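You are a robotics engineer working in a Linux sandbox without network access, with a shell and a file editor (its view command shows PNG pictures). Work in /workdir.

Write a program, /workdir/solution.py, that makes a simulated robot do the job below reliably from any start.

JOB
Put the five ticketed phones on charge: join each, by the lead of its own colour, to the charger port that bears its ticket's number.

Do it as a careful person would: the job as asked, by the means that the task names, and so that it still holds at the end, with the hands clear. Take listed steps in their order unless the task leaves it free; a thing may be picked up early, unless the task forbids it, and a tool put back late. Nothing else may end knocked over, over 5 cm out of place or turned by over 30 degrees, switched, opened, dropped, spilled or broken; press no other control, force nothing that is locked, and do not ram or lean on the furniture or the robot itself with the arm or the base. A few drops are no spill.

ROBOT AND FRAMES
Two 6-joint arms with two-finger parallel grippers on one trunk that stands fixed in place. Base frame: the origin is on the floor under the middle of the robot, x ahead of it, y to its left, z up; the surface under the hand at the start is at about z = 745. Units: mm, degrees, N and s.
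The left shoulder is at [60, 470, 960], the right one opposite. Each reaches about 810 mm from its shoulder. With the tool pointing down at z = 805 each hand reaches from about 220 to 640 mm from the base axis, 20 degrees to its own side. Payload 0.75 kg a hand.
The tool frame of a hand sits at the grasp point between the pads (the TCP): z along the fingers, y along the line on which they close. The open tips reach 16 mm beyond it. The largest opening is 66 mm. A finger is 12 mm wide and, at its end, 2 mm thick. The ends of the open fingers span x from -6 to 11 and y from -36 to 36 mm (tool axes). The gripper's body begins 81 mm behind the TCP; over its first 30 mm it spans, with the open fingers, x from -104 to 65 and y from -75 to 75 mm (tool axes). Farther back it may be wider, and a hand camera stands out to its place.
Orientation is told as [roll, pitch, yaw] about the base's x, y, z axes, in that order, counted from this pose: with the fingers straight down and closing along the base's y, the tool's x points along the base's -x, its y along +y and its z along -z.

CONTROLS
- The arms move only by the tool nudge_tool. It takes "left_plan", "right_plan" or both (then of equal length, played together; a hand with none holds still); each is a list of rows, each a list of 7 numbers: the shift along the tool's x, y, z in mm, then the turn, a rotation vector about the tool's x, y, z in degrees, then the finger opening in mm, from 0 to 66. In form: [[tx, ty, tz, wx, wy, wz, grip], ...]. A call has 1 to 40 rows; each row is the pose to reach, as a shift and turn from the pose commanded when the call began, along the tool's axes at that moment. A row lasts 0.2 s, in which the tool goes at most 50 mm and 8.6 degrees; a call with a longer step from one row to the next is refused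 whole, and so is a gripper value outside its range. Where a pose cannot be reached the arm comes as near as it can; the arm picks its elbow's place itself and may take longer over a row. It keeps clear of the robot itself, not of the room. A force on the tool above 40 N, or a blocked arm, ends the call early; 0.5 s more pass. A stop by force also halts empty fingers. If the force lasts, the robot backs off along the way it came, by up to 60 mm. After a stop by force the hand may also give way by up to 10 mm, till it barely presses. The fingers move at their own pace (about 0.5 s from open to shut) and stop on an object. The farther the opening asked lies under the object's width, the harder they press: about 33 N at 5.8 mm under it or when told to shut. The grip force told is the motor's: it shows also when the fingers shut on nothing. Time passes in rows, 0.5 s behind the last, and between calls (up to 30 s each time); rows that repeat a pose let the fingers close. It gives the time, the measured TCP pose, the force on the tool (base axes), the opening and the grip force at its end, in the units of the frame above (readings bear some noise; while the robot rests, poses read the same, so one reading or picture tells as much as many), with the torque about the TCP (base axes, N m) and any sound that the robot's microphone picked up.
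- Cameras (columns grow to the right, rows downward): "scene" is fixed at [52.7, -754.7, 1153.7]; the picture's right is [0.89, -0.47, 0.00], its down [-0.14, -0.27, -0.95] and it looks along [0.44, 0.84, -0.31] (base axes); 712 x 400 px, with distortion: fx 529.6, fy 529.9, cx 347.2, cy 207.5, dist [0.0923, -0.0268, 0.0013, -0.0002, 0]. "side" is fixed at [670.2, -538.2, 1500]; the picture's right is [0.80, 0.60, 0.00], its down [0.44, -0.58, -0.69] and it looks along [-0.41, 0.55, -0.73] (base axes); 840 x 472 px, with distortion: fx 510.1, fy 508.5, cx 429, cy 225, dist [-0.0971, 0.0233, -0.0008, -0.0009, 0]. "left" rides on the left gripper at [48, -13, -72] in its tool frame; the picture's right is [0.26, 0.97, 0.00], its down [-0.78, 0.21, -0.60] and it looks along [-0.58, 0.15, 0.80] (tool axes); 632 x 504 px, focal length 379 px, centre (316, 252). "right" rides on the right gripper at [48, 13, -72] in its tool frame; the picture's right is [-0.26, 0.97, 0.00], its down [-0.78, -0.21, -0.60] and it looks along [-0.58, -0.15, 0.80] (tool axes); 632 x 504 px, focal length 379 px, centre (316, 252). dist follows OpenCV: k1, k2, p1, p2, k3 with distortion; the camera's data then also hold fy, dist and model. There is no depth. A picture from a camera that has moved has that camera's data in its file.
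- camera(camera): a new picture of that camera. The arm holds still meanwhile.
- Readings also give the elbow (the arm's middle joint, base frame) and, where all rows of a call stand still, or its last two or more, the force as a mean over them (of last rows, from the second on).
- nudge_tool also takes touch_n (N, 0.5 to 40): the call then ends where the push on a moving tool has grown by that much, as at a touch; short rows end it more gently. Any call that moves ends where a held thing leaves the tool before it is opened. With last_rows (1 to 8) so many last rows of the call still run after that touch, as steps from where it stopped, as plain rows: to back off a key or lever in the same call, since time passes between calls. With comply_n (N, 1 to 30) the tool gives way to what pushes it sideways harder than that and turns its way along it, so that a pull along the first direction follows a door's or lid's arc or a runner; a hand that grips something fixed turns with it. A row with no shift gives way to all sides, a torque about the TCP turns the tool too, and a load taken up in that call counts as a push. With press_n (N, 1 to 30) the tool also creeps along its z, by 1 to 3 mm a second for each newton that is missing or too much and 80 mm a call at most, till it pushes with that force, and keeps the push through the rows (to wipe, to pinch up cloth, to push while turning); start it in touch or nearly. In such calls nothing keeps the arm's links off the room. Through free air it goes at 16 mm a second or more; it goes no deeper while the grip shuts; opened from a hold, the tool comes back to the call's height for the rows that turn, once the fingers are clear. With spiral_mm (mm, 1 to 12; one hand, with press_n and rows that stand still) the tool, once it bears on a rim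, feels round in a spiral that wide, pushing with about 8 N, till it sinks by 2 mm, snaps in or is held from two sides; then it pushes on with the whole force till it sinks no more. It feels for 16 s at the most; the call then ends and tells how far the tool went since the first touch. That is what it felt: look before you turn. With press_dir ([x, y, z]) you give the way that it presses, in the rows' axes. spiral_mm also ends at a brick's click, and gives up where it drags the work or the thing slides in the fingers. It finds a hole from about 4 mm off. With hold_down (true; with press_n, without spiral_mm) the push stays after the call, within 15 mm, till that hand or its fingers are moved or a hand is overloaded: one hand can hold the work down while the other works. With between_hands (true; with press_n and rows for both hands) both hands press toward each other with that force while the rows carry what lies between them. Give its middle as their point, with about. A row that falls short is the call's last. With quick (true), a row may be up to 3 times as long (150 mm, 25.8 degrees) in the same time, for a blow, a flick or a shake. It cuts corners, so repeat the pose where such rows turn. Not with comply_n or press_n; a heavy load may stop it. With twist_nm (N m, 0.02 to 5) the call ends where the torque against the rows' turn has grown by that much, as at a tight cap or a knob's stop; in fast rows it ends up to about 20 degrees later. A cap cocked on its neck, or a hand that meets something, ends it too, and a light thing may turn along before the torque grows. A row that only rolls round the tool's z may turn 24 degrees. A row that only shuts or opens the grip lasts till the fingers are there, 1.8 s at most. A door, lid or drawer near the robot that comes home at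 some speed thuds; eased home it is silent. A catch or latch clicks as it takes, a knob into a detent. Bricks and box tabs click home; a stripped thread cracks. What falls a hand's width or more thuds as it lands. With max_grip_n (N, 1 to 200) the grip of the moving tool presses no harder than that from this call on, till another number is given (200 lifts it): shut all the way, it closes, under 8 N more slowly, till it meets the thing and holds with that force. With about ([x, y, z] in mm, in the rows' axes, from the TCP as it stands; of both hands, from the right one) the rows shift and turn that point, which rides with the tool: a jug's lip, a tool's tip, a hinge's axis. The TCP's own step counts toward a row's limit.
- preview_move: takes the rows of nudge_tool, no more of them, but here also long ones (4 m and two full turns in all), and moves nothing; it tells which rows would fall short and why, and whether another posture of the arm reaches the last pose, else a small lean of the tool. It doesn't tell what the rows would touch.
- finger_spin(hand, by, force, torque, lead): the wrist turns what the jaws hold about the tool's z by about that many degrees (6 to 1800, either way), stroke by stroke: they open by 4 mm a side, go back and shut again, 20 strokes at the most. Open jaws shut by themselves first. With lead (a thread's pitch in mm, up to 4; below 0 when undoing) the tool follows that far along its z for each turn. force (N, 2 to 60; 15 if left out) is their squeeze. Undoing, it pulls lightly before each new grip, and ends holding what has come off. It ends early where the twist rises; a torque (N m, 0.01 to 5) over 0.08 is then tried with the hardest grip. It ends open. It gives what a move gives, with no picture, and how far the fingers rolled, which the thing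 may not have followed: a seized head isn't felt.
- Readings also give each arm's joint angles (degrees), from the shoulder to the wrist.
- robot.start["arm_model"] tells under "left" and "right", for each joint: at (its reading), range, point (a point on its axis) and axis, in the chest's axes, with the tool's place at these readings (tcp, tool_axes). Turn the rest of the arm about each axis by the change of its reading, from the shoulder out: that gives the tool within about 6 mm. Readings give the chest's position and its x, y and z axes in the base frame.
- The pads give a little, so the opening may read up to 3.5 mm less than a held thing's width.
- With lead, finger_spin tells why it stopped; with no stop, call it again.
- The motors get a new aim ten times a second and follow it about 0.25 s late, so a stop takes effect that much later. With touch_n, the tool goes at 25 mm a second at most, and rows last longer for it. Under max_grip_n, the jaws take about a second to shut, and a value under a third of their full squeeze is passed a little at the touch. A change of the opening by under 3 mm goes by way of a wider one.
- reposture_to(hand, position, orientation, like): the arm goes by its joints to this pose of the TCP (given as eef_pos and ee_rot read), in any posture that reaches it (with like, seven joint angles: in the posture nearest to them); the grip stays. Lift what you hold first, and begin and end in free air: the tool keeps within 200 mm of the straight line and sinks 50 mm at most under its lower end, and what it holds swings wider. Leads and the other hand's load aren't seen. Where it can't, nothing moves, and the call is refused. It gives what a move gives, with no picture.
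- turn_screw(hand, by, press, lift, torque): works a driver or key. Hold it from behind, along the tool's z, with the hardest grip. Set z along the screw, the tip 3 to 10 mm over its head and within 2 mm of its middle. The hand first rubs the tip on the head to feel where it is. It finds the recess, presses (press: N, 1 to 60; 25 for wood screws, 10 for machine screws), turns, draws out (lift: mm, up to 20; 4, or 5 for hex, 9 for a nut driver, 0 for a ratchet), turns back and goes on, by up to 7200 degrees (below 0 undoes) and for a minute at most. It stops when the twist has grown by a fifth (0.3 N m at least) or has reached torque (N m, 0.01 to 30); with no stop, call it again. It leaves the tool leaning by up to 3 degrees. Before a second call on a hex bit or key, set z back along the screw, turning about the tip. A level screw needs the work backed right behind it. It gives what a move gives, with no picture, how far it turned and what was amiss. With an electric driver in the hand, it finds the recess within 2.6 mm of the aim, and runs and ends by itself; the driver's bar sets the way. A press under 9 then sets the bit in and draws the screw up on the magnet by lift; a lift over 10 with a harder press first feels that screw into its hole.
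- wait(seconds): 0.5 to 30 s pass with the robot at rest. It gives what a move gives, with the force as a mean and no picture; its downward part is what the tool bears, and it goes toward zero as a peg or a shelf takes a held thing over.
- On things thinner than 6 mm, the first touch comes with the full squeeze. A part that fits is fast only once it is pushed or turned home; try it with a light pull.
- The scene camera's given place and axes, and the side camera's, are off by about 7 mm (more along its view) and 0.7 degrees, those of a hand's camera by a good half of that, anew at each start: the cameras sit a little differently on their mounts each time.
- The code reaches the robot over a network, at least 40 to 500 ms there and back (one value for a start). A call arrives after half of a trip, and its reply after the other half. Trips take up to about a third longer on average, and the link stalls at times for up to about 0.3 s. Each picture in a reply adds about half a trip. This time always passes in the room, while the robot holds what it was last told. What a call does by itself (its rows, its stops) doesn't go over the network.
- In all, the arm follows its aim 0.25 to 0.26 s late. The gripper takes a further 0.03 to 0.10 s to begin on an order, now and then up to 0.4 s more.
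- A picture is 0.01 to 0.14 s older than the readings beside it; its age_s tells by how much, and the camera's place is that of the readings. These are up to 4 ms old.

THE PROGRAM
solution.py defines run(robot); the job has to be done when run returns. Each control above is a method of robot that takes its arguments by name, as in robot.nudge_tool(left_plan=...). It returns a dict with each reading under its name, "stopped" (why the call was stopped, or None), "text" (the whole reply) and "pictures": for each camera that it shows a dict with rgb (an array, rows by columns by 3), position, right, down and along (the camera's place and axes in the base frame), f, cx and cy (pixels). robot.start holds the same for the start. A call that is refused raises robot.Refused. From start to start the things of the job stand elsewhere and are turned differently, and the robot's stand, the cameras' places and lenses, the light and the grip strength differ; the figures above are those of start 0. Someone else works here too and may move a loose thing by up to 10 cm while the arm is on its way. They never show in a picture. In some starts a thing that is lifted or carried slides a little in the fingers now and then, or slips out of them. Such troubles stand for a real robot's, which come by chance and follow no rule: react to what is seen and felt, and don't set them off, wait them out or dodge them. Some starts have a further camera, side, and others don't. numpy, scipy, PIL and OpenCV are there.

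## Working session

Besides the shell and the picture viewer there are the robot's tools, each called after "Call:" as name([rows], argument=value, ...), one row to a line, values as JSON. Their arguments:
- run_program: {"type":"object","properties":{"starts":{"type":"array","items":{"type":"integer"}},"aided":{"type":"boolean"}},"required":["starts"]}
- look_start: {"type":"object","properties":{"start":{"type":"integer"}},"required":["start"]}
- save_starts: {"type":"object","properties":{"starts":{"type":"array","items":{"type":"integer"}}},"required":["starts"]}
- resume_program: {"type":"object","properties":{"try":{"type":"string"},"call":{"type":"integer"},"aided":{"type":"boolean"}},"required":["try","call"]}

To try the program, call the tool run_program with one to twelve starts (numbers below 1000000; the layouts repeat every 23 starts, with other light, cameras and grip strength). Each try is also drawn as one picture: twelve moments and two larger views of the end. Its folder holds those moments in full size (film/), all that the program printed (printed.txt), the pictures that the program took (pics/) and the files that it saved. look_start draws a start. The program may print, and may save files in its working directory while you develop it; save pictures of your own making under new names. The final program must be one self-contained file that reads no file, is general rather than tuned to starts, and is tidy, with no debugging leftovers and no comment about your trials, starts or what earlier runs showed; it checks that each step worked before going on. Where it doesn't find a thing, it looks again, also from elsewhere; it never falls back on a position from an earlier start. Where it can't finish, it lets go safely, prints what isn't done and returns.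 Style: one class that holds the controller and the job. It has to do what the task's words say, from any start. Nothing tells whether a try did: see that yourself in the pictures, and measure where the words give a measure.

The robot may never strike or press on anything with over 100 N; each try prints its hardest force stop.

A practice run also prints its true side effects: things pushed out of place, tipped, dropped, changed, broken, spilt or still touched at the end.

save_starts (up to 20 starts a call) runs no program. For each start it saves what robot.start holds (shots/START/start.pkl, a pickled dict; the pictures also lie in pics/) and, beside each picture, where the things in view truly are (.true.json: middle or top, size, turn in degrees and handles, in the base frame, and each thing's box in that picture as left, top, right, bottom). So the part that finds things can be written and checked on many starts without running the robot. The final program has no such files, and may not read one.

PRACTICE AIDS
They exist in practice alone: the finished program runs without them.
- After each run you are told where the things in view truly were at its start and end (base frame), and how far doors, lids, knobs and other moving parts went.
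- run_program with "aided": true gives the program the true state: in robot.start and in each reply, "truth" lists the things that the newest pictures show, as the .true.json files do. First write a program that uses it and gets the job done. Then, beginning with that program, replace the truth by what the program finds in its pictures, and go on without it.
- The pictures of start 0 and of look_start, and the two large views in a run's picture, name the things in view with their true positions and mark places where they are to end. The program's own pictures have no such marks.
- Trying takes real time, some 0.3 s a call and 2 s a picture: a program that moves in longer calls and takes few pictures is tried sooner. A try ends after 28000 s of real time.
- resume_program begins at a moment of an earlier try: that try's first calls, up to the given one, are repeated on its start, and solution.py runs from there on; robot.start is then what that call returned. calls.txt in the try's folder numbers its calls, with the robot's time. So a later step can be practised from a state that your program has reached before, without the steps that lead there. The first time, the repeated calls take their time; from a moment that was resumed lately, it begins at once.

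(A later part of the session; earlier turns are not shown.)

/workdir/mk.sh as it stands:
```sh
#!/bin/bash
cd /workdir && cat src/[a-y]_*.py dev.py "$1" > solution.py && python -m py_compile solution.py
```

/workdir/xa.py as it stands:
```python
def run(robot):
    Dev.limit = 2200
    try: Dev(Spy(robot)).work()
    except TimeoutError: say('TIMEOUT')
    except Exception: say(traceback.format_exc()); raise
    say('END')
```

View /workdir/runs/026_start42/film.png

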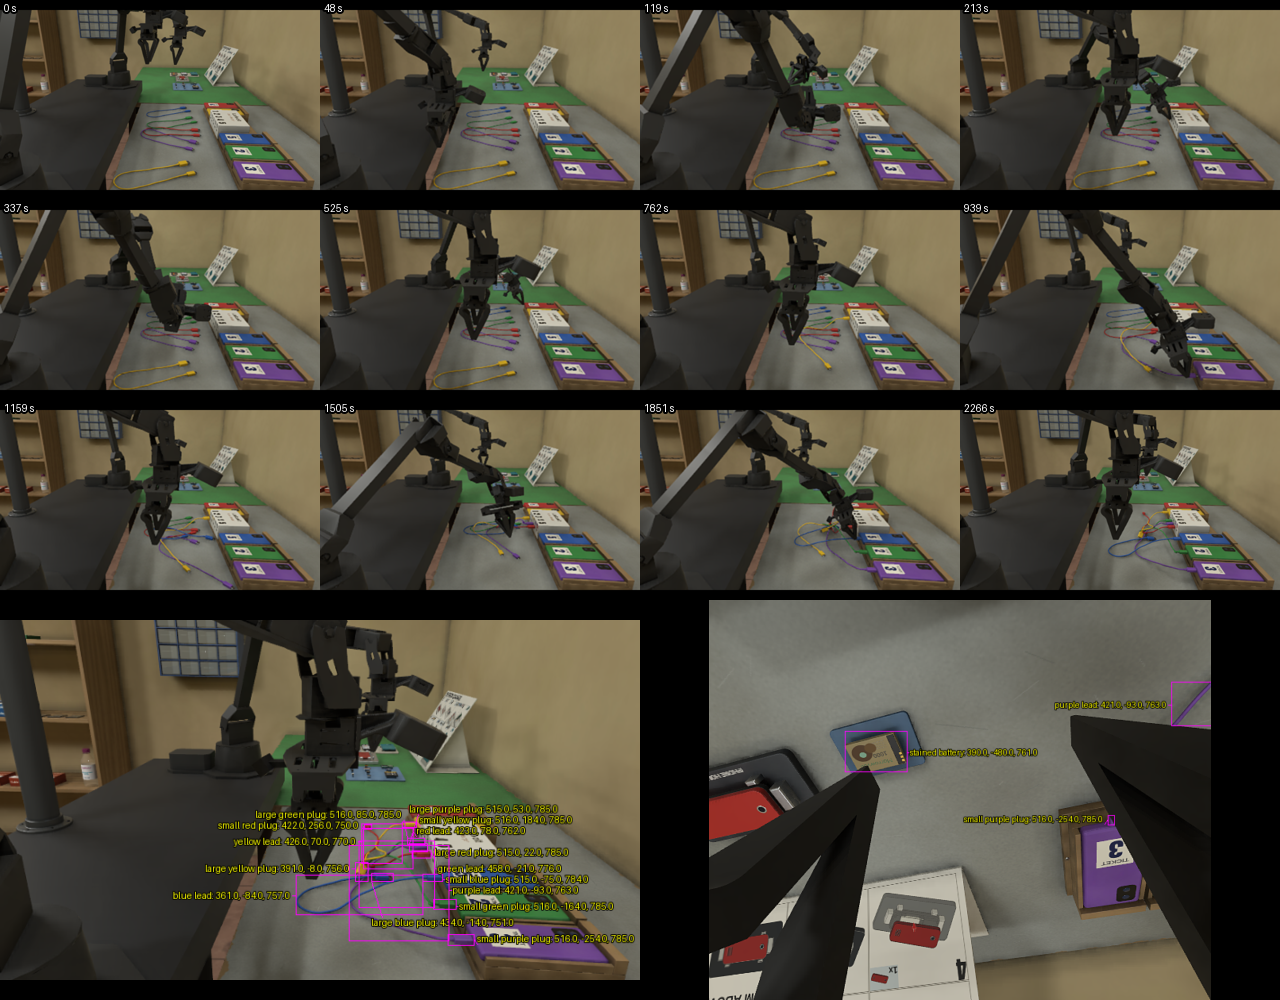

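```bash
cd /workdir && rm -rf tmp/src_027 && cp -r src tmp/src_027 && ./mk.sh xa.py
```

```text
(no output)
```

Call:
run_program(starts=[46,47,49,50,51,52,54,57,59,62,65,68], aided=true)

```text
start 46: the program ran to its end; ended at 810 s after 544 calls; force stops 0; side effects: none; picture: runs/027_start46/film.png
truly, at the start (base frame, mm): red lead middle [299.0, -27.0, 747.0]; large red plug middle [420.0, 20.0, 749.0], turned -80.0 degrees; small red plug middle [428.0, -31.0, 749.0], turned -80.0 degrees; yellow lead middle [336.0, -199.0, 749.0]; large yellow plug middle [461.0, -238.0, 749.0], turned -116.0 degrees; small yellow plug middle [433.0, -282.0, 749.0], turned -114.0 degrees; blue lead middle [279.0, 167.0, 748.0]; large blue plug middle [371.0, 259.0, 749.0], turned -57.0 degrees; small blue plug middle [396.0, 218.0, 749.0], turned -56.0 degrees; green lead middle [341.0, 134.0, 748.0]; large green plug middle [469.0, 158.0, 749.0], turned -86.0 degrees; small green plug middle [466.0, 106.0, 749.0], turned -94.0 degrees; purple lead middle [292.0, -162.0, 748.0]; large purple plug middle [406.0, -96.0, 749.0], turned -71.0 degrees; small purple plug middle [415.0, -140.0, 749.0], turned -71.0 degrees; yellow phone middle [600.0, 135.0, 785.0], turned -90.0 degrees
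truly, at the end (base frame, mm): red lead middle [439.0, 92.0, 764.0]; large red plug middle [515.0, -26.0, 784.0], turned -90.0 degrees; small red plug middle [515.0, 224.0, 785.0], turned 92.0 degrees; yellow lead middle [401.0, 93.0, 768.0]; large yellow plug middle [515.0, 67.0, 785.0], turned 90.0 degrees; small yellow plug middle [516.0, 134.0, 785.0], turned 91.0 degrees; blue lead middle [442.0, -33.0, 770.0]; large blue plug middle [515.0, -57.0, 785.0], turned 89.0 degrees; small blue plug middle [516.0, -125.0, 785.0], turned -92.0 degrees; green lead middle [426.0, -82.0, 758.0]; large green plug middle [515.0, 36.0, 784.0], turned -89.0 degrees; small green plug middle [516.0, -214.0, 784.0], turned 85.0 degrees; purple lead middle [421.0, -147.0, 760.0]; large purple plug middle [515.0, 5.0, 785.0], turned -89.0 degrees; small purple plug middle [516.0, -304.0, 784.0], turned -90.0 degrees; stained battery middle [390.0, -530.0, 761.0], turned -90.0 degrees

start 47: the program ran to its end; ended at 1049 s after 655 calls; force stops 0; side effects: none; picture: runs/027_start47/film.png
truly, at the start (base frame, mm): red lead middle [340.0, 1.0, 748.0]; large red plug middle [438.0, 85.0, 749.0], turned -64.0 degrees; small red plug middle [462.0, 39.0, 749.0], turned -61.0 degrees; yellow lead middle [309.0, -254.0, 747.0]; large yellow plug middle [422.0, -192.0, 749.0], turned -73.0 degrees; small yellow plug middle [437.0, -241.0, 749.0], turned -73.0 degrees; blue lead middle [301.0, 286.0, 747.0]; large blue plug middle [409.0, 358.0, 749.0], turned -67.0 degrees; small blue plug middle [429.0, 310.0, 749.0], turned -67.0 degrees; green lead middle [334.0, 186.0, 747.0]; large green plug middle [464.0, 199.0, 749.0], turned -96.0 degrees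; small green plug middle [456.0, 147.0, 749.0], turned -97.0 degrees; purple lead middle [339.0, 24.0, 749.0]; large purple plug middle [461.0, -15.0, 750.0], turned -122.0 degrees; small purple plug middle [436.0, -64.0, 749.0], turned -118.0 degrees; green phone middle [600.0, -115.0, 785.0], turned -90.0 degrees
truly, at the end (base frame, mm): red lead middle [445.0, 169.0, 768.0]; large red plug middle [516.0, 74.0, 785.0], turned -92.0 degrees; small red plug middle [516.0, 323.0, 785.0], turned -83.0 degrees; yellow lead middle [398.0, 188.0, 767.0]; large yellow plug middle [516.0, 167.0, 785.0], turned 90.0 degrees; small yellow plug middle [516.0, 235.0, 784.0], turned -89.0 degrees; blue lead middle [393.0, 22.0, 770.0]; large blue plug middle [516.0, 43.0, 785.0], turned -90.0 degrees; small blue plug middle [516.0, -24.0, 785.0], turned 90.0 degrees; green lead middle [413.0, 9.0, 760.0]; large green plug middle [515.0, 136.0, 785.0], turned -90.0 degrees; small green plug middle [516.0, -114.0, 785.0], turned 89.0 degrees; purple lead middle [429.0, -29.0, 761.0]; large purple plug middle [516.0, 105.0, 784.0], turned -89.0 degrees; small purple plug middle [515.0, -203.0, 784.0], turned -94.0 degrees; stained battery middle [390.0, -430.0, 761.0], turned -90.0 degrees
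Setback with the small plug for bay 2: something else came up with it

start 49: the program ran to its end; ended at 1013 s after 606 calls; force stops 0; side effects: none; picture: runs/027_start49/film.png
truly, at the start (base frame, mm): red lead middle [337.0, 97.0, 747.0]; large red plug middle [461.0, 129.0, 749.0], turned -87.0 degrees; small red plug middle [464.0, 77.0, 749.0], turned -87.0 degrees; yellow lead middle [289.0, -178.0, 747.0]; large yellow plug middle [410.0, -132.0, 749.0], turned -81.0 degrees; small yellow plug middle [419.0, -183.0, 749.0], turned -81.0 degrees; blue lead middle [341.0, 259.0, 748.0]; large blue plug middle [439.0, 340.0, 749.0], turned -70.0 degrees; small blue plug middle [468.0, 293.0, 749.0], turned -61.0 degrees; green lead middle [297.0, 283.0, 748.0]; large green plug middle [417.0, 237.0, 750.0], turned -125.0 degrees; small green plug middle [389.0, 193.0, 749.0], turned -120.0 degrees; purple lead middle [312.0, -71.0, 747.0]; large purple plug middle [437.0, -39.0, 749.0], turned -87.0 degrees; small purple plug middle [439.0, -91.0, 749.0], turned -87.0 degrees; blue phone middle [600.0, -25.0, 785.0], turned -90.0 degrees
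truly, at the end (base frame, mm): red lead middle [440.0, 183.0, 765.0]; large red plug middle [515.0, 74.0, 784.0], turned -88.0 degrees; small red plug middle [515.0, 324.0, 785.0], turned -88.0 degrees; yellow lead middle [408.0, 167.0, 771.0]; large yellow plug middle [515.0, 167.0, 785.0], turned 89.0 degrees; small yellow plug middle [515.0, 233.0, 785.0], turned 94.0 degrees; blue lead middle [392.0, 6.0, 770.0]; large blue plug middle [516.0, 42.0, 785.0], turned -89.0 degrees; small blue plug middle [516.0, -26.0, 785.0], turned 89.0 degrees; green lead middle [423.0, 34.0, 759.0]; large green plug middle [516.0, 137.0, 784.0], turned -94.0 degrees; small green plug middle [516.0, -114.0, 785.0], turned 87.0 degrees; purple lead middle [425.0, -48.0, 760.0]; large purple plug middle [515.0, 105.0, 785.0], turned 92.0 degrees; small purple plug middle [516.0, -204.0, 784.0], turned -92.0 degrees; stained battery middle [390.0, -430.0, 761.0], turned -90.0 degrees
Setback with the small plug for bay 5: the left hand was stopped: stopped in row 7 (left hand): the held thing left the tool; the commanded pose is now the measured one
Setback with the large plug for bay 1: the fingers did not close on it alone

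start 50: the program ran to its end; ended at 1391 s after 776 calls; force stops 0; side effects: none; picture: runs/027_start50/film.png
truly, at the start (base frame, mm): red lead middle [290.0, -80.0, 749.0]; large red plug middle [390.0, 10.0, 749.0], turned -64.0 degrees; small red plug middle [409.0, -47.0, 749.0], turned -54.0 degrees; yellow lead middle [324.0, -335.0, 747.0]; large yellow plug middle [444.0, -285.0, 749.0], turned -79.0 degrees; small yellow plug middle [453.0, -336.0, 749.0], turned -79.0 degrees; blue lead middle [295.0, 267.0, 748.0]; large blue plug middle [422.0, 253.0, 749.0], turned -104.0 degrees; small blue plug middle [409.0, 203.0, 749.0], turned -111.0 degrees; green lead middle [355.0, 180.0, 748.0]; large green plug middle [475.0, 159.0, 749.0], turned -115.0 degrees; small green plug middle [468.0, 107.0, 749.0], turned -107.0 degrees; purple lead middle [271.0, -103.0, 748.0]; large purple plug middle [400.0, -118.0, 750.0], turned -105.0 degrees; small purple plug middle [383.0, -165.0, 749.0], turned -106.0 degrees; yellow phone middle [600.0, 135.0, 785.0], turned -90.0 degrees
truly, at the end (base frame, mm): red lead middle [446.0, 72.0, 774.0]; large red plug middle [515.0, -27.0, 785.0], turned -85.0 degrees; small red plug middle [516.0, 223.0, 785.0], turned 98.0 degrees; yellow lead middle [405.0, 88.0, 769.0]; large yellow plug middle [516.0, 67.0, 785.0], turned 88.0 degrees; small yellow plug middle [516.0, 134.0, 785.0], turned 91.0 degrees; blue lead middle [393.0, -104.0, 778.0]; large blue plug middle [515.0, -57.0, 785.0], turned 89.0 degrees; small blue plug middle [515.0, -125.0, 785.0], turned -93.0 degrees; green lead middle [468.0, -52.0, 778.0]; large green plug middle [516.0, 36.0, 785.0], turned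 -90.0 degrees; small green plug middle [517.0, -214.0, 785.0], turned 90.0 degrees; purple lead middle [438.0, -119.0, 768.0]; large purple plug middle [516.0, 4.0, 785.0], turned 92.0 degrees; small purple plug middle [515.0, -303.0, 784.0], turned -97.0 degrees; stained battery middle [390.0, -530.0, 761.0], turned -90.0 degrees
Setback with the small plug for bay 3: the fingers did not close on it alone

start 51: the program ran to its end; ended at 946 s after 620 calls; force stops 0; side effects: none; picture: runs/027_start51/film.png
truly, at the start (base frame, mm): red lead middle [311.0, -10.0, 747.0]; large red plug middle [435.0, 26.0, 749.0], turned -86.0 degrees; small red plug middle [438.0, -26.0, 749.0], turned -86.0 degrees; yellow lead middle [375.0, -360.0, 747.0]; large yellow plug middle [466.0, -267.0, 749.0], turned -56.0 degrees; small yellow plug middle [495.0, -310.0, 749.0], turned -56.0 degrees; blue lead middle [293.0, 298.0, 747.0]; large blue plug middle [421.0, 313.0, 749.0], turned -95.0 degrees; small blue plug middle [416.0, 261.0, 749.0], turned -95.0 degrees; green lead middle [355.0, 86.0, 747.0]; large green plug middle [481.0, 114.0, 749.0], turned -89.0 degrees; small green plug middle [481.0, 62.0, 749.0], turned -89.0 degrees; purple lead middle [358.0, -115.0, 747.0]; large purple plug middle [487.0, -121.0, 749.0], turned -105.0 degrees; small purple plug middle [474.0, -172.0, 749.0], turned -105.0 degrees; blue phone middle [600.0, -75.0, 785.0], turned -90.0 degrees
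truly, at the end (base frame, mm): red lead middle [429.0, 108.0, 764.0]; large red plug middle [515.0, 24.0, 784.0], turned -88.0 degrees; small red plug middle [514.0, 273.0, 784.0], turned -81.0 degrees; yellow lead middle [402.0, 141.0, 769.0]; large yellow plug middle [515.0, 117.0, 785.0], turned 90.0 degrees; small yellow plug middle [516.0, 184.0, 784.0], turned 91.0 degrees; blue lead middle [404.0, -63.0, 763.0]; large blue plug middle [516.0, -7.0, 785.0], turned 89.0 degrees; small blue plug middle [515.0, -74.0, 785.0], turned 89.0 degrees; green lead middle [427.0, -6.0, 763.0]; large green plug middle [516.0, 86.0, 785.0], turned -91.0 degrees; small green plug middle [516.0, -164.0, 784.0], turned -92.0 degrees; purple lead middle [425.0, -97.0, 762.0]; large purple plug middle [516.0, 54.0, 785.0], turned 92.0 degrees; small purple plug middle [516.0, -254.0, 785.0], turned -92.0 degrees; stained battery middle [390.0, -480.0, 761.0], turned -90.0 degrees

start 52: the program ran to its end; ended at 1051 s after 679 calls; force stops 0; side effects: none; picture: runs/027_start52/film.png
truly, at the start (base frame, mm): red lead middle [352.0, 51.0, 748.0]; large red plug middle [479.0, 75.0, 749.0], turned -89.0 degrees; small red plug middle [477.0, 22.0, 749.0], turned -90.0 degrees; yellow lead middle [354.0, -228.0, 748.0]; large yellow plug middle [476.0, -267.0, 749.0], turned -121.0 degrees; small yellow plug middle [453.0, -313.0, 749.0], turned -121.0 degrees; blue lead middle [355.0, 385.0, 747.0]; large blue plug middle [477.0, 343.0, 749.0], turned -120.0 degrees; small blue plug middle [451.0, 299.0, 749.0], turned -120.0 degrees; green lead middle [277.0, 84.0, 748.0]; large green plug middle [379.0, 163.0, 749.0], turned -64.0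 degrees; small green plug middle [401.0, 116.0, 749.0], turned -63.0 degrees; purple lead middle [315.0, -135.0, 748.0]; large purple plug middle [452.0, -122.0, 749.0], turned -95.0 degrees; small purple plug middle [428.0, -168.0, 749.0], turned -93.0 degrees; yellow phone middle [600.0, 185.0, 785.0], turned -90.0 degrees
truly, at the end (base frame, mm): red lead middle [435.0, 149.0, 760.0]; large red plug middle [517.0, 24.0, 785.0], turned -90.0 degrees; small red plug middle [516.0, 275.0, 784.0], turned -89.0 degrees; yellow lead middle [406.0, 139.0, 765.0]; large yellow plug middle [516.0, 117.0, 785.0], turned 91.0 degrees; small yellow plug middle [516.0, 183.0, 785.0], turned 93.0 degrees; blue lead middle [393.0, -30.0, 769.0]; large blue plug middle [516.0, -7.0, 785.0], turned -89.0 degrees; small blue plug middle [515.0, -76.0, 785.0], turned 89.0 degrees; green lead middle [406.0, -40.0, 762.0]; large green plug middle [516.0, 85.0, 785.0], turned -88.0 degrees; small green plug middle [515.0, -164.0, 785.0], turned -91.0 degrees; purple lead middle [427.0, -101.0, 758.0]; large purple plug middle [516.0, 54.0, 785.0], turned 92.0 degrees; small purple plug middle [516.0, -254.0, 784.0], turned -93.0 degrees; stained battery middle [390.0, -480.0, 761.0], turned -90.0 degrees
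Setback with the large plug for bay 2: the fingers did not close on it alone

start 54: the program ran to its end; ended at 1019 s after 652 calls; force stops 0; side effects: none; picture: runs/027_start54/film.png
truly, at the start (base frame, mm): red lead middle [348.0, 32.0, 748.0]; large red plug middle [468.0, 78.0, 749.0], turned -80.0 degrees; small red plug middle [477.0, 27.0, 749.0], turned -80.0 degrees; yellow lead middle [288.0, -316.0, 747.0]; large yellow plug middle [373.0, -218.0, 749.0], turned -53.0 degrees; small yellow plug middle [405.0, -260.0, 749.0], turned -53.0 degrees; blue lead middle [345.0, 220.0, 747.0]; large blue plug middle [442.0, 306.0, 749.0], turned -60.0 degrees; small blue plug middle [468.0, 260.0, 749.0], turned -60.0 degrees; green lead middle [272.0, 59.0, 748.0]; large green plug middle [378.0, 134.0, 749.0], turned -67.0 degrees; small green plug middle [396.0, 84.0, 749.0], turned -65.0 degrees; purple lead middle [277.0, -156.0, 747.0]; large purple plug middle [378.0, -75.0, 749.0], turned -63.0 degrees; small purple plug middle [401.0, -121.0, 749.0], turned -63.0 degrees; blue phone middle [600.0, -75.0, 785.0], turned -90.0 degrees
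truly, at the end (base frame, mm): red lead middle [437.0, 137.0, 766.0]; large red plug middle [515.0, 25.0, 784.0], turned -92.0 degrees; small red plug middle [516.0, 274.0, 785.0], turned -86.0 degrees; yellow lead middle [402.0, 132.0, 769.0]; large yellow plug middle [516.0, 117.0, 785.0], turned 89.0 degrees; small yellow plug middle [514.0, 185.0, 785.0], turned 93.0 degrees; blue lead middle [394.0, -53.0, 780.0]; large blue plug middle [516.0, -7.0, 785.0], turned 89.0 degrees; small blue plug middle [515.0, -76.0, 785.0], turned -90.0 degrees; green lead middle [419.0, -6.0, 762.0]; large green plug middle [516.0, 86.0, 784.0], turned -91.0 degrees; small green plug middle [516.0, -163.0, 784.0], turned -95.0 degrees; purple lead middle [441.0, -100.0, 773.0]; large purple plug middle [516.0, 55.0, 785.0], turned 91.0 degrees; small purple plug middle [516.0, -254.0, 785.0], turned 90.0 degrees; stained battery middle [390.0, -480.0, 761.0], turned -90.0 degrees

start 57: the program ran to its end; ended at 1147 s after 706 calls; force stops 0; side effects: none; picture: runs/027_start57/film.png
truly, at the start (base frame, mm): red lead middle [308.0, 61.0, 747.0]; large red plug middle [430.0, 21.0, 749.0], turned -120.0 degrees; small red plug middle [404.0, -24.0, 749.0], turned -120.0 degrees; yellow lead middle [345.0, -309.0, 747.0]; large yellow plug middle [443.0, -224.0, 749.0], turned -61.0 degrees; small yellow plug middle [468.0, -270.0, 749.0], turned -61.0 degrees; blue lead middle [331.0, 281.0, 748.0]; large blue plug middle [457.0, 316.0, 749.0], turned -85.0 degrees; small blue plug middle [458.0, 264.0, 749.0], turned -85.0 degrees; green lead middle [284.0, 206.0, 748.0]; large green plug middle [407.0, 210.0, 749.0], turned -101.0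 degrees; small green plug middle [409.0, 159.0, 749.0], turned -100.0 degrees; purple lead middle [348.0, -61.0, 747.0]; large purple plug middle [473.0, -93.0, 749.0], turned -116.0 degrees; small purple plug middle [450.0, -140.0, 749.0], turned -116.0 degrees; yellow phone middle [600.0, 185.0, 785.0], turned -90.0 degrees
truly, at the end (base frame, mm): red lead middle [438.0, 147.0, 762.0]; large red plug middle [515.0, 24.0, 784.0], turned -92.0 degrees; small red plug middle [516.0, 274.0, 785.0], turned -87.0 degrees; yellow lead middle [399.0, 158.0, 763.0]; large yellow plug middle [516.0, 117.0, 785.0], turned -90.0 degrees; small yellow plug middle [516.0, 184.0, 785.0], turned -89.0 degrees; blue lead middle [447.0, -25.0, 766.0]; large blue plug middle [515.0, -7.0, 785.0], turned 89.0 degrees; small blue plug middle [516.0, -74.0, 785.0], turned 87.0 degrees; green lead middle [449.0, -53.0, 765.0]; large green plug middle [516.0, 85.0, 785.0], turned 91.0 degrees; small green plug middle [516.0, -164.0, 785.0], turned 88.0 degrees; purple lead middle [429.0, -95.0, 758.0]; large purple plug middle [516.0, 54.0, 785.0], turned 92.0 degrees; small purple plug middle [517.0, -255.0, 785.0], turned -90.0 degrees; stained battery middle [390.0, -480.0, 761.0], turned -90.0 degrees
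Setback with the small plug for bay 3: the left hand was stopped: stopped in row 13 (left hand): the held thing left the tool; the commanded pose is now the measured one
Setback with the small plug for bay 4: the other hand did not get hold of it

start 59: the program ran to its end; ended at 926 s after 599 calls; force stops 0; side effects: none; picture: runs/027_start59/film.png
truly, at the start (base frame, mm): red lead middle [287.0, -28.0, 747.0]; large red plug middle [410.0, 10.0, 749.0], turned -84.0 degrees; small red plug middle [415.0, -41.0, 749.0], turned -84.0 degrees; yellow lead middle [359.0, -286.0, 747.0]; large yellow plug middle [441.0, -186.0, 749.0], turned -51.0 degrees; small yellow plug middle [474.0, -227.0, 749.0], turned -51.0 degrees; blue lead middle [271.0, 198.0, 747.0]; large blue plug middle [385.0, 260.0, 749.0], turned -73.0 degrees; small blue plug middle [399.0, 210.0, 749.0], turned -73.0 degrees; green lead middle [271.0, 107.0, 747.0]; large green plug middle [394.0, 145.0, 749.0], turned -84.0 degrees; small green plug middle [399.0, 93.0, 749.0], turned -84.0 degrees; purple lead middle [334.0, -127.0, 747.0]; large purple plug middle [456.0, -84.0, 749.0], turned -82.0 degrees; small purple plug middle [463.0, -135.0, 749.0], turned -82.0 degrees; green phone middle [600.0, -165.0, 785.0], turned -90.0 degrees
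truly, at the end (base frame, mm): red lead middle [439.0, 148.0, 771.0]; large red plug middle [516.0, 24.0, 785.0], turned -92.0 degrees; small red plug middle [516.0, 273.0, 785.0], turned -87.0 degrees; yellow lead middle [404.0, 138.0, 765.0]; large yellow plug middle [515.0, 117.0, 785.0], turned 90.0 degrees; small yellow plug middle [516.0, 184.0, 785.0], turned 93.0 degrees; blue lead middle [391.0, -42.0, 770.0]; large blue plug middle [515.0, -8.0, 785.0], turned -89.0 degrees; small blue plug middle [516.0, -75.0, 785.0], turned 90.0 degrees; green lead middle [406.0, -38.0, 763.0]; large green plug middle [516.0, 85.0, 785.0], turned -89.0 degrees; small green plug middle [516.0, -164.0, 785.0], turned -93.0 degrees; purple lead middle [432.0, -92.0, 759.0]; large purple plug middle [516.0, 54.0, 785.0], turned 91.0 degrees; small purple plug middle [515.0, -254.0, 785.0], turned -92.0 degrees; stained battery middle [390.0, -480.0, 761.0], turned -90.0 degrees

start 62: the program ran to its end; ended at 1219 s after 756 calls; force stops 0; side effects: none; picture: runs/027_start62/film.png
truly, at the start (base frame, mm): red lead middle [307.0, 35.0, 747.0]; large red plug middle [436.0, 34.0, 749.0], turned -102.0 degrees; small red plug middle [425.0, -17.0, 749.0], turned -102.0 degrees; yellow lead middle [324.0, -169.0, 748.0]; large yellow plug middle [444.0, -212.0, 749.0], turned -118.0 degrees; small yellow plug middle [420.0, -258.0, 749.0], turned -121.0 degrees; blue lead middle [348.0, 356.0, 747.0]; large blue plug middle [477.0, 366.0, 749.0], turned -98.0 degrees; small blue plug middle [470.0, 314.0, 749.0], turned -98.0 degrees; green lead middle [349.0, 156.0, 747.0]; large green plug middle [457.0, 227.0, 749.0], turned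 -68.0 degrees; small green plug middle [476.0, 179.0, 749.0], turned -68.0 degrees; purple lead middle [295.0, -83.0, 748.0]; large purple plug middle [431.0, -75.0, 749.0], turned -97.0 degrees; small purple plug middle [408.0, -127.0, 749.0], turned -93.0 degrees; yellow phone middle [600.0, 185.0, 785.0], turned -90.0 degrees
truly, at the end (base frame, mm): red lead middle [436.0, 137.0, 765.0]; large red plug middle [516.0, 24.0, 784.0], turned -91.0 degrees; small red plug middle [515.0, 275.0, 784.0], turned -86.0 degrees; yellow lead middle [472.0, 65.0, 778.0]; large yellow plug middle [516.0, 116.0, 785.0], turned 93.0 degrees; small yellow plug middle [515.0, 182.0, 785.0], turned 101.0 degrees; blue lead middle [406.0, -67.0, 762.0]; large blue plug middle [516.0, -6.0, 785.0], turned 88.0 degrees; small blue plug middle [516.0, -74.0, 785.0], turned 89.0 degrees; green lead middle [426.0, -6.0, 766.0]; large green plug middle [516.0, 86.0, 784.0], turned -91.0 degrees; small green plug middle [516.0, -164.0, 785.0], turned 88.0 degrees; purple lead middle [483.0, -65.0, 785.0]; large purple plug middle [515.0, 55.0, 785.0], turned 89.0 degrees; small purple plug middle [516.0, -254.0, 785.0], turned -93.0 degrees; stained battery middle [390.0, -480.0, 761.0], turned -90.0 degrees
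Setback with the small plug for bay 1: the fingers closed on the other end of its lead
Setback with the small plug for bay 1: something else came up with it

start 65: the program ran to its end; ended at 1463 s after 851 calls; force stops 0; side effects: none; picture: runs/027_start65/film.png
truly, at the start (base frame, mm): red lead middle [332.0, 43.0, 749.0]; large red plug middle [459.0, 65.0, 749.0], turned -89.0 degrees; small red plug middle [458.0, 18.0, 749.0], turned -93.0 degrees; yellow lead middle [285.0, -248.0, 747.0]; large yellow plug middle [394.0, -179.0, 749.0], turned -69.0 degrees; small yellow plug middle [413.0, -227.0, 749.0], turned -69.0 degrees; blue lead middle [322.0, 264.0, 747.0]; large blue plug middle [426.0, 340.0, 749.0], turned -66.0 degrees; small blue plug middle [448.0, 293.0, 749.0], turned -66.0 degrees; green lead middle [337.0, 126.0, 748.0]; large green plug middle [445.0, 200.0, 749.0], turned -63.0 degrees; small green plug middle [463.0, 150.0, 749.0], turned -66.0 degrees; purple lead middle [318.0, -6.0, 748.0]; large purple plug middle [440.0, -39.0, 749.0], turned -117.0 degrees; small purple plug middle [420.0, -89.0, 749.0], turned -111.0 degrees; green phone middle [600.0, -165.0, 785.0], turned -90.0 degrees
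truly, at the end (base frame, mm): red lead middle [450.0, 115.0, 776.0]; large red plug middle [515.0, 25.0, 785.0], turned -94.0 degrees; small red plug middle [515.0, 271.0, 785.0], turned -75.0 degrees; yellow lead middle [399.0, 140.0, 772.0]; large yellow plug middle [516.0, 118.0, 785.0], turned 85.0 degrees; small yellow plug middle [515.0, 184.0, 785.0], turned 93.0 degrees; blue lead middle [404.0, -67.0, 763.0]; large blue plug middle [515.0, -6.0, 784.0], turned 88.0 degrees; small blue plug middle [516.0, -74.0, 785.0], turned 88.0 degrees; green lead middle [453.0, -4.0, 770.0]; large green plug middle [515.0, 86.0, 785.0], turned -92.0 degrees; small green plug middle [516.0, -164.0, 785.0], turned 87.0 degrees; purple lead middle [458.0, -59.0, 779.0]; large purple plug middle [515.0, 55.0, 785.0], turned -91.0 degrees; small purple plug middle [515.0, -254.0, 785.0], turned -93.0 degrees; stained battery middle [390.0, -480.0, 761.0], turned -90.0 degrees
Setback with the large plug for bay 1: the fingers did not close on it alone
Setback with the large plug for bay 1: something else came up with it
Setback with the large plug for bay 1: the fingers did not close on it alone
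Setback with the large plug for bay 1: the left hand cannot reach that far

start 68: the program ran to its end; ended at 1073 s after 649 calls; force stops 0; side effects: none; picture: runs/027_start68/film.png
truly, at the start (base frame, mm): red lead middle [307.0, 34.0, 747.0]; large red plug middle [436.0, 33.0, 749.0], turned -102.0 degrees; small red plug middle [425.0, -17.0, 749.0], turned -102.0 degrees; yellow lead middle [279.0, -270.0, 747.0]; large yellow plug middle [396.0, -214.0, 749.0], turned -76.0 degrees; small yellow plug middle [408.0, -265.0, 749.0], turned -76.0 degrees; blue lead middle [364.0, 386.0, 747.0]; large blue plug middle [491.0, 365.0, 749.0], turned -111.0 degrees; small blue plug middle [473.0, 317.0, 749.0], turned -111.0 degrees; green lead middle [327.0, 209.0, 747.0]; large green plug middle [456.0, 210.0, 749.0], turned -101.0 degrees; small green plug middle [446.0, 159.0, 749.0], turned -101.0 degrees; purple lead middle [335.0, -160.0, 747.0]; large purple plug middle [446.0, -93.0, 749.0], turned -71.0 degrees; small purple plug middle [463.0, -142.0, 749.0], turned -71.0 degrees; yellow phone middle [600.0, 185.0, 785.0], turned -90.0 degrees
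truly, at the end (base frame, mm): red lead middle [442.0, 148.0, 764.0]; large red plug middle [516.0, 25.0, 785.0], turned -92.0 degrees; small red plug middle [516.0, 274.0, 785.0], turned -88.0 degrees; yellow lead middle [401.0, 143.0, 767.0]; large yellow plug middle [515.0, 117.0, 785.0], turned 90.0 degrees; small yellow plug middle [516.0, 184.0, 785.0], turned 92.0 degrees; blue lead middle [406.0, -69.0, 761.0]; large blue plug middle [516.0, -7.0, 784.0], turned 90.0 degrees; small blue plug middle [516.0, -76.0, 785.0], turned 90.0 degrees; green lead middle [405.0, -40.0, 765.0]; large green plug middle [516.0, 86.0, 785.0], turned -89.0 degrees; small green plug middle [516.0, -165.0, 785.0], turned -91.0 degrees; purple lead middle [428.0, -97.0, 760.0]; large purple plug middle [516.0, 55.0, 785.0], turned 89.0 degrees; small purple plug middle [516.0, -255.0, 785.0], turned -91.0 degrees; stained battery middle [390.0, -480.0, 761.0], turned -90.0 degrees
```

```bash
cd /workdir && cat mkfinal.sh && cat final_run.py && wc -l src/* && diff -r src tmp/src_027 && echo same && ls runs | tail -15
```

```text
#!/bin/bash
cd /workdir && cat src/[a-y]_*.py final_run.py > solution.py && python -m py_compile solution.py


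def run(robot):
    ChargingJob(robot).work()
   480 src/a_head.py
   282 src/b_arm.py
   156 src/c_sight.py
   266 src/d_things.py
   704 src/e_job.py
  1888 total
same
025_start37
025_start40
026_start42
027_start46
027_start47
027_start49
027_start50
027_start51
027_start52
027_start54
027_start57
027_start59
027_start62
027_start65
027_start68
```

```bash
cd /workdir && for d in runs/027_*; do echo "== $d"; cat $d/printed.txt | tail -12; grep -c PRESS $d/notes.txt; grep -i -c "pop" $d/notes.txt; done
```

```text
== runs/027_start46
0
0
== runs/027_start47
Setback with the small plug for bay 2: something else came up with it
0
1
== runs/027_start49
Setback with the small plug for bay 5: the left hand was stopped: stopped in row 7 (left hand): the held thing left the tool; the commanded pose is now the measured one
Setback with the large plug for bay 1: the fingers did not close on it alone
0
0
== runs/027_start50
Setback with the small plug for bay 3: the fingers did not close on it alone
1
0
== runs/027_start51
0
0
== runs/027_start52
Setback with the large plug for bay 2: the fingers did not close on it alone
1
0
== runs/027_start54
0
0
== runs/027_start57
Setback with the small plug for bay 3: the left hand was stopped: stopped in row 13 (left hand): the held thing left the tool; the commanded pose is now the measured one
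Setback with the small plug for bay 4: the other hand did not get hold of it
1
0
== runs/027_start59
0
0
== runs/027_start62
Setback with the small plug for bay 1: the fingers closed on the other end of its lead
Setback with the small plug for bay 1: something else came up with it
0
0
== runs/027_start65
Setback with the large plug for bay 1: the fingers did not close on it alone
Setback with the large plug for bay 1: something else came up with it
Setback with the large plug for bay 1: the fingers did not close on it alone
Setback with the large plug for bay 1: the left hand cannot reach that far
0
1
== runs/027_start68
0
0
```

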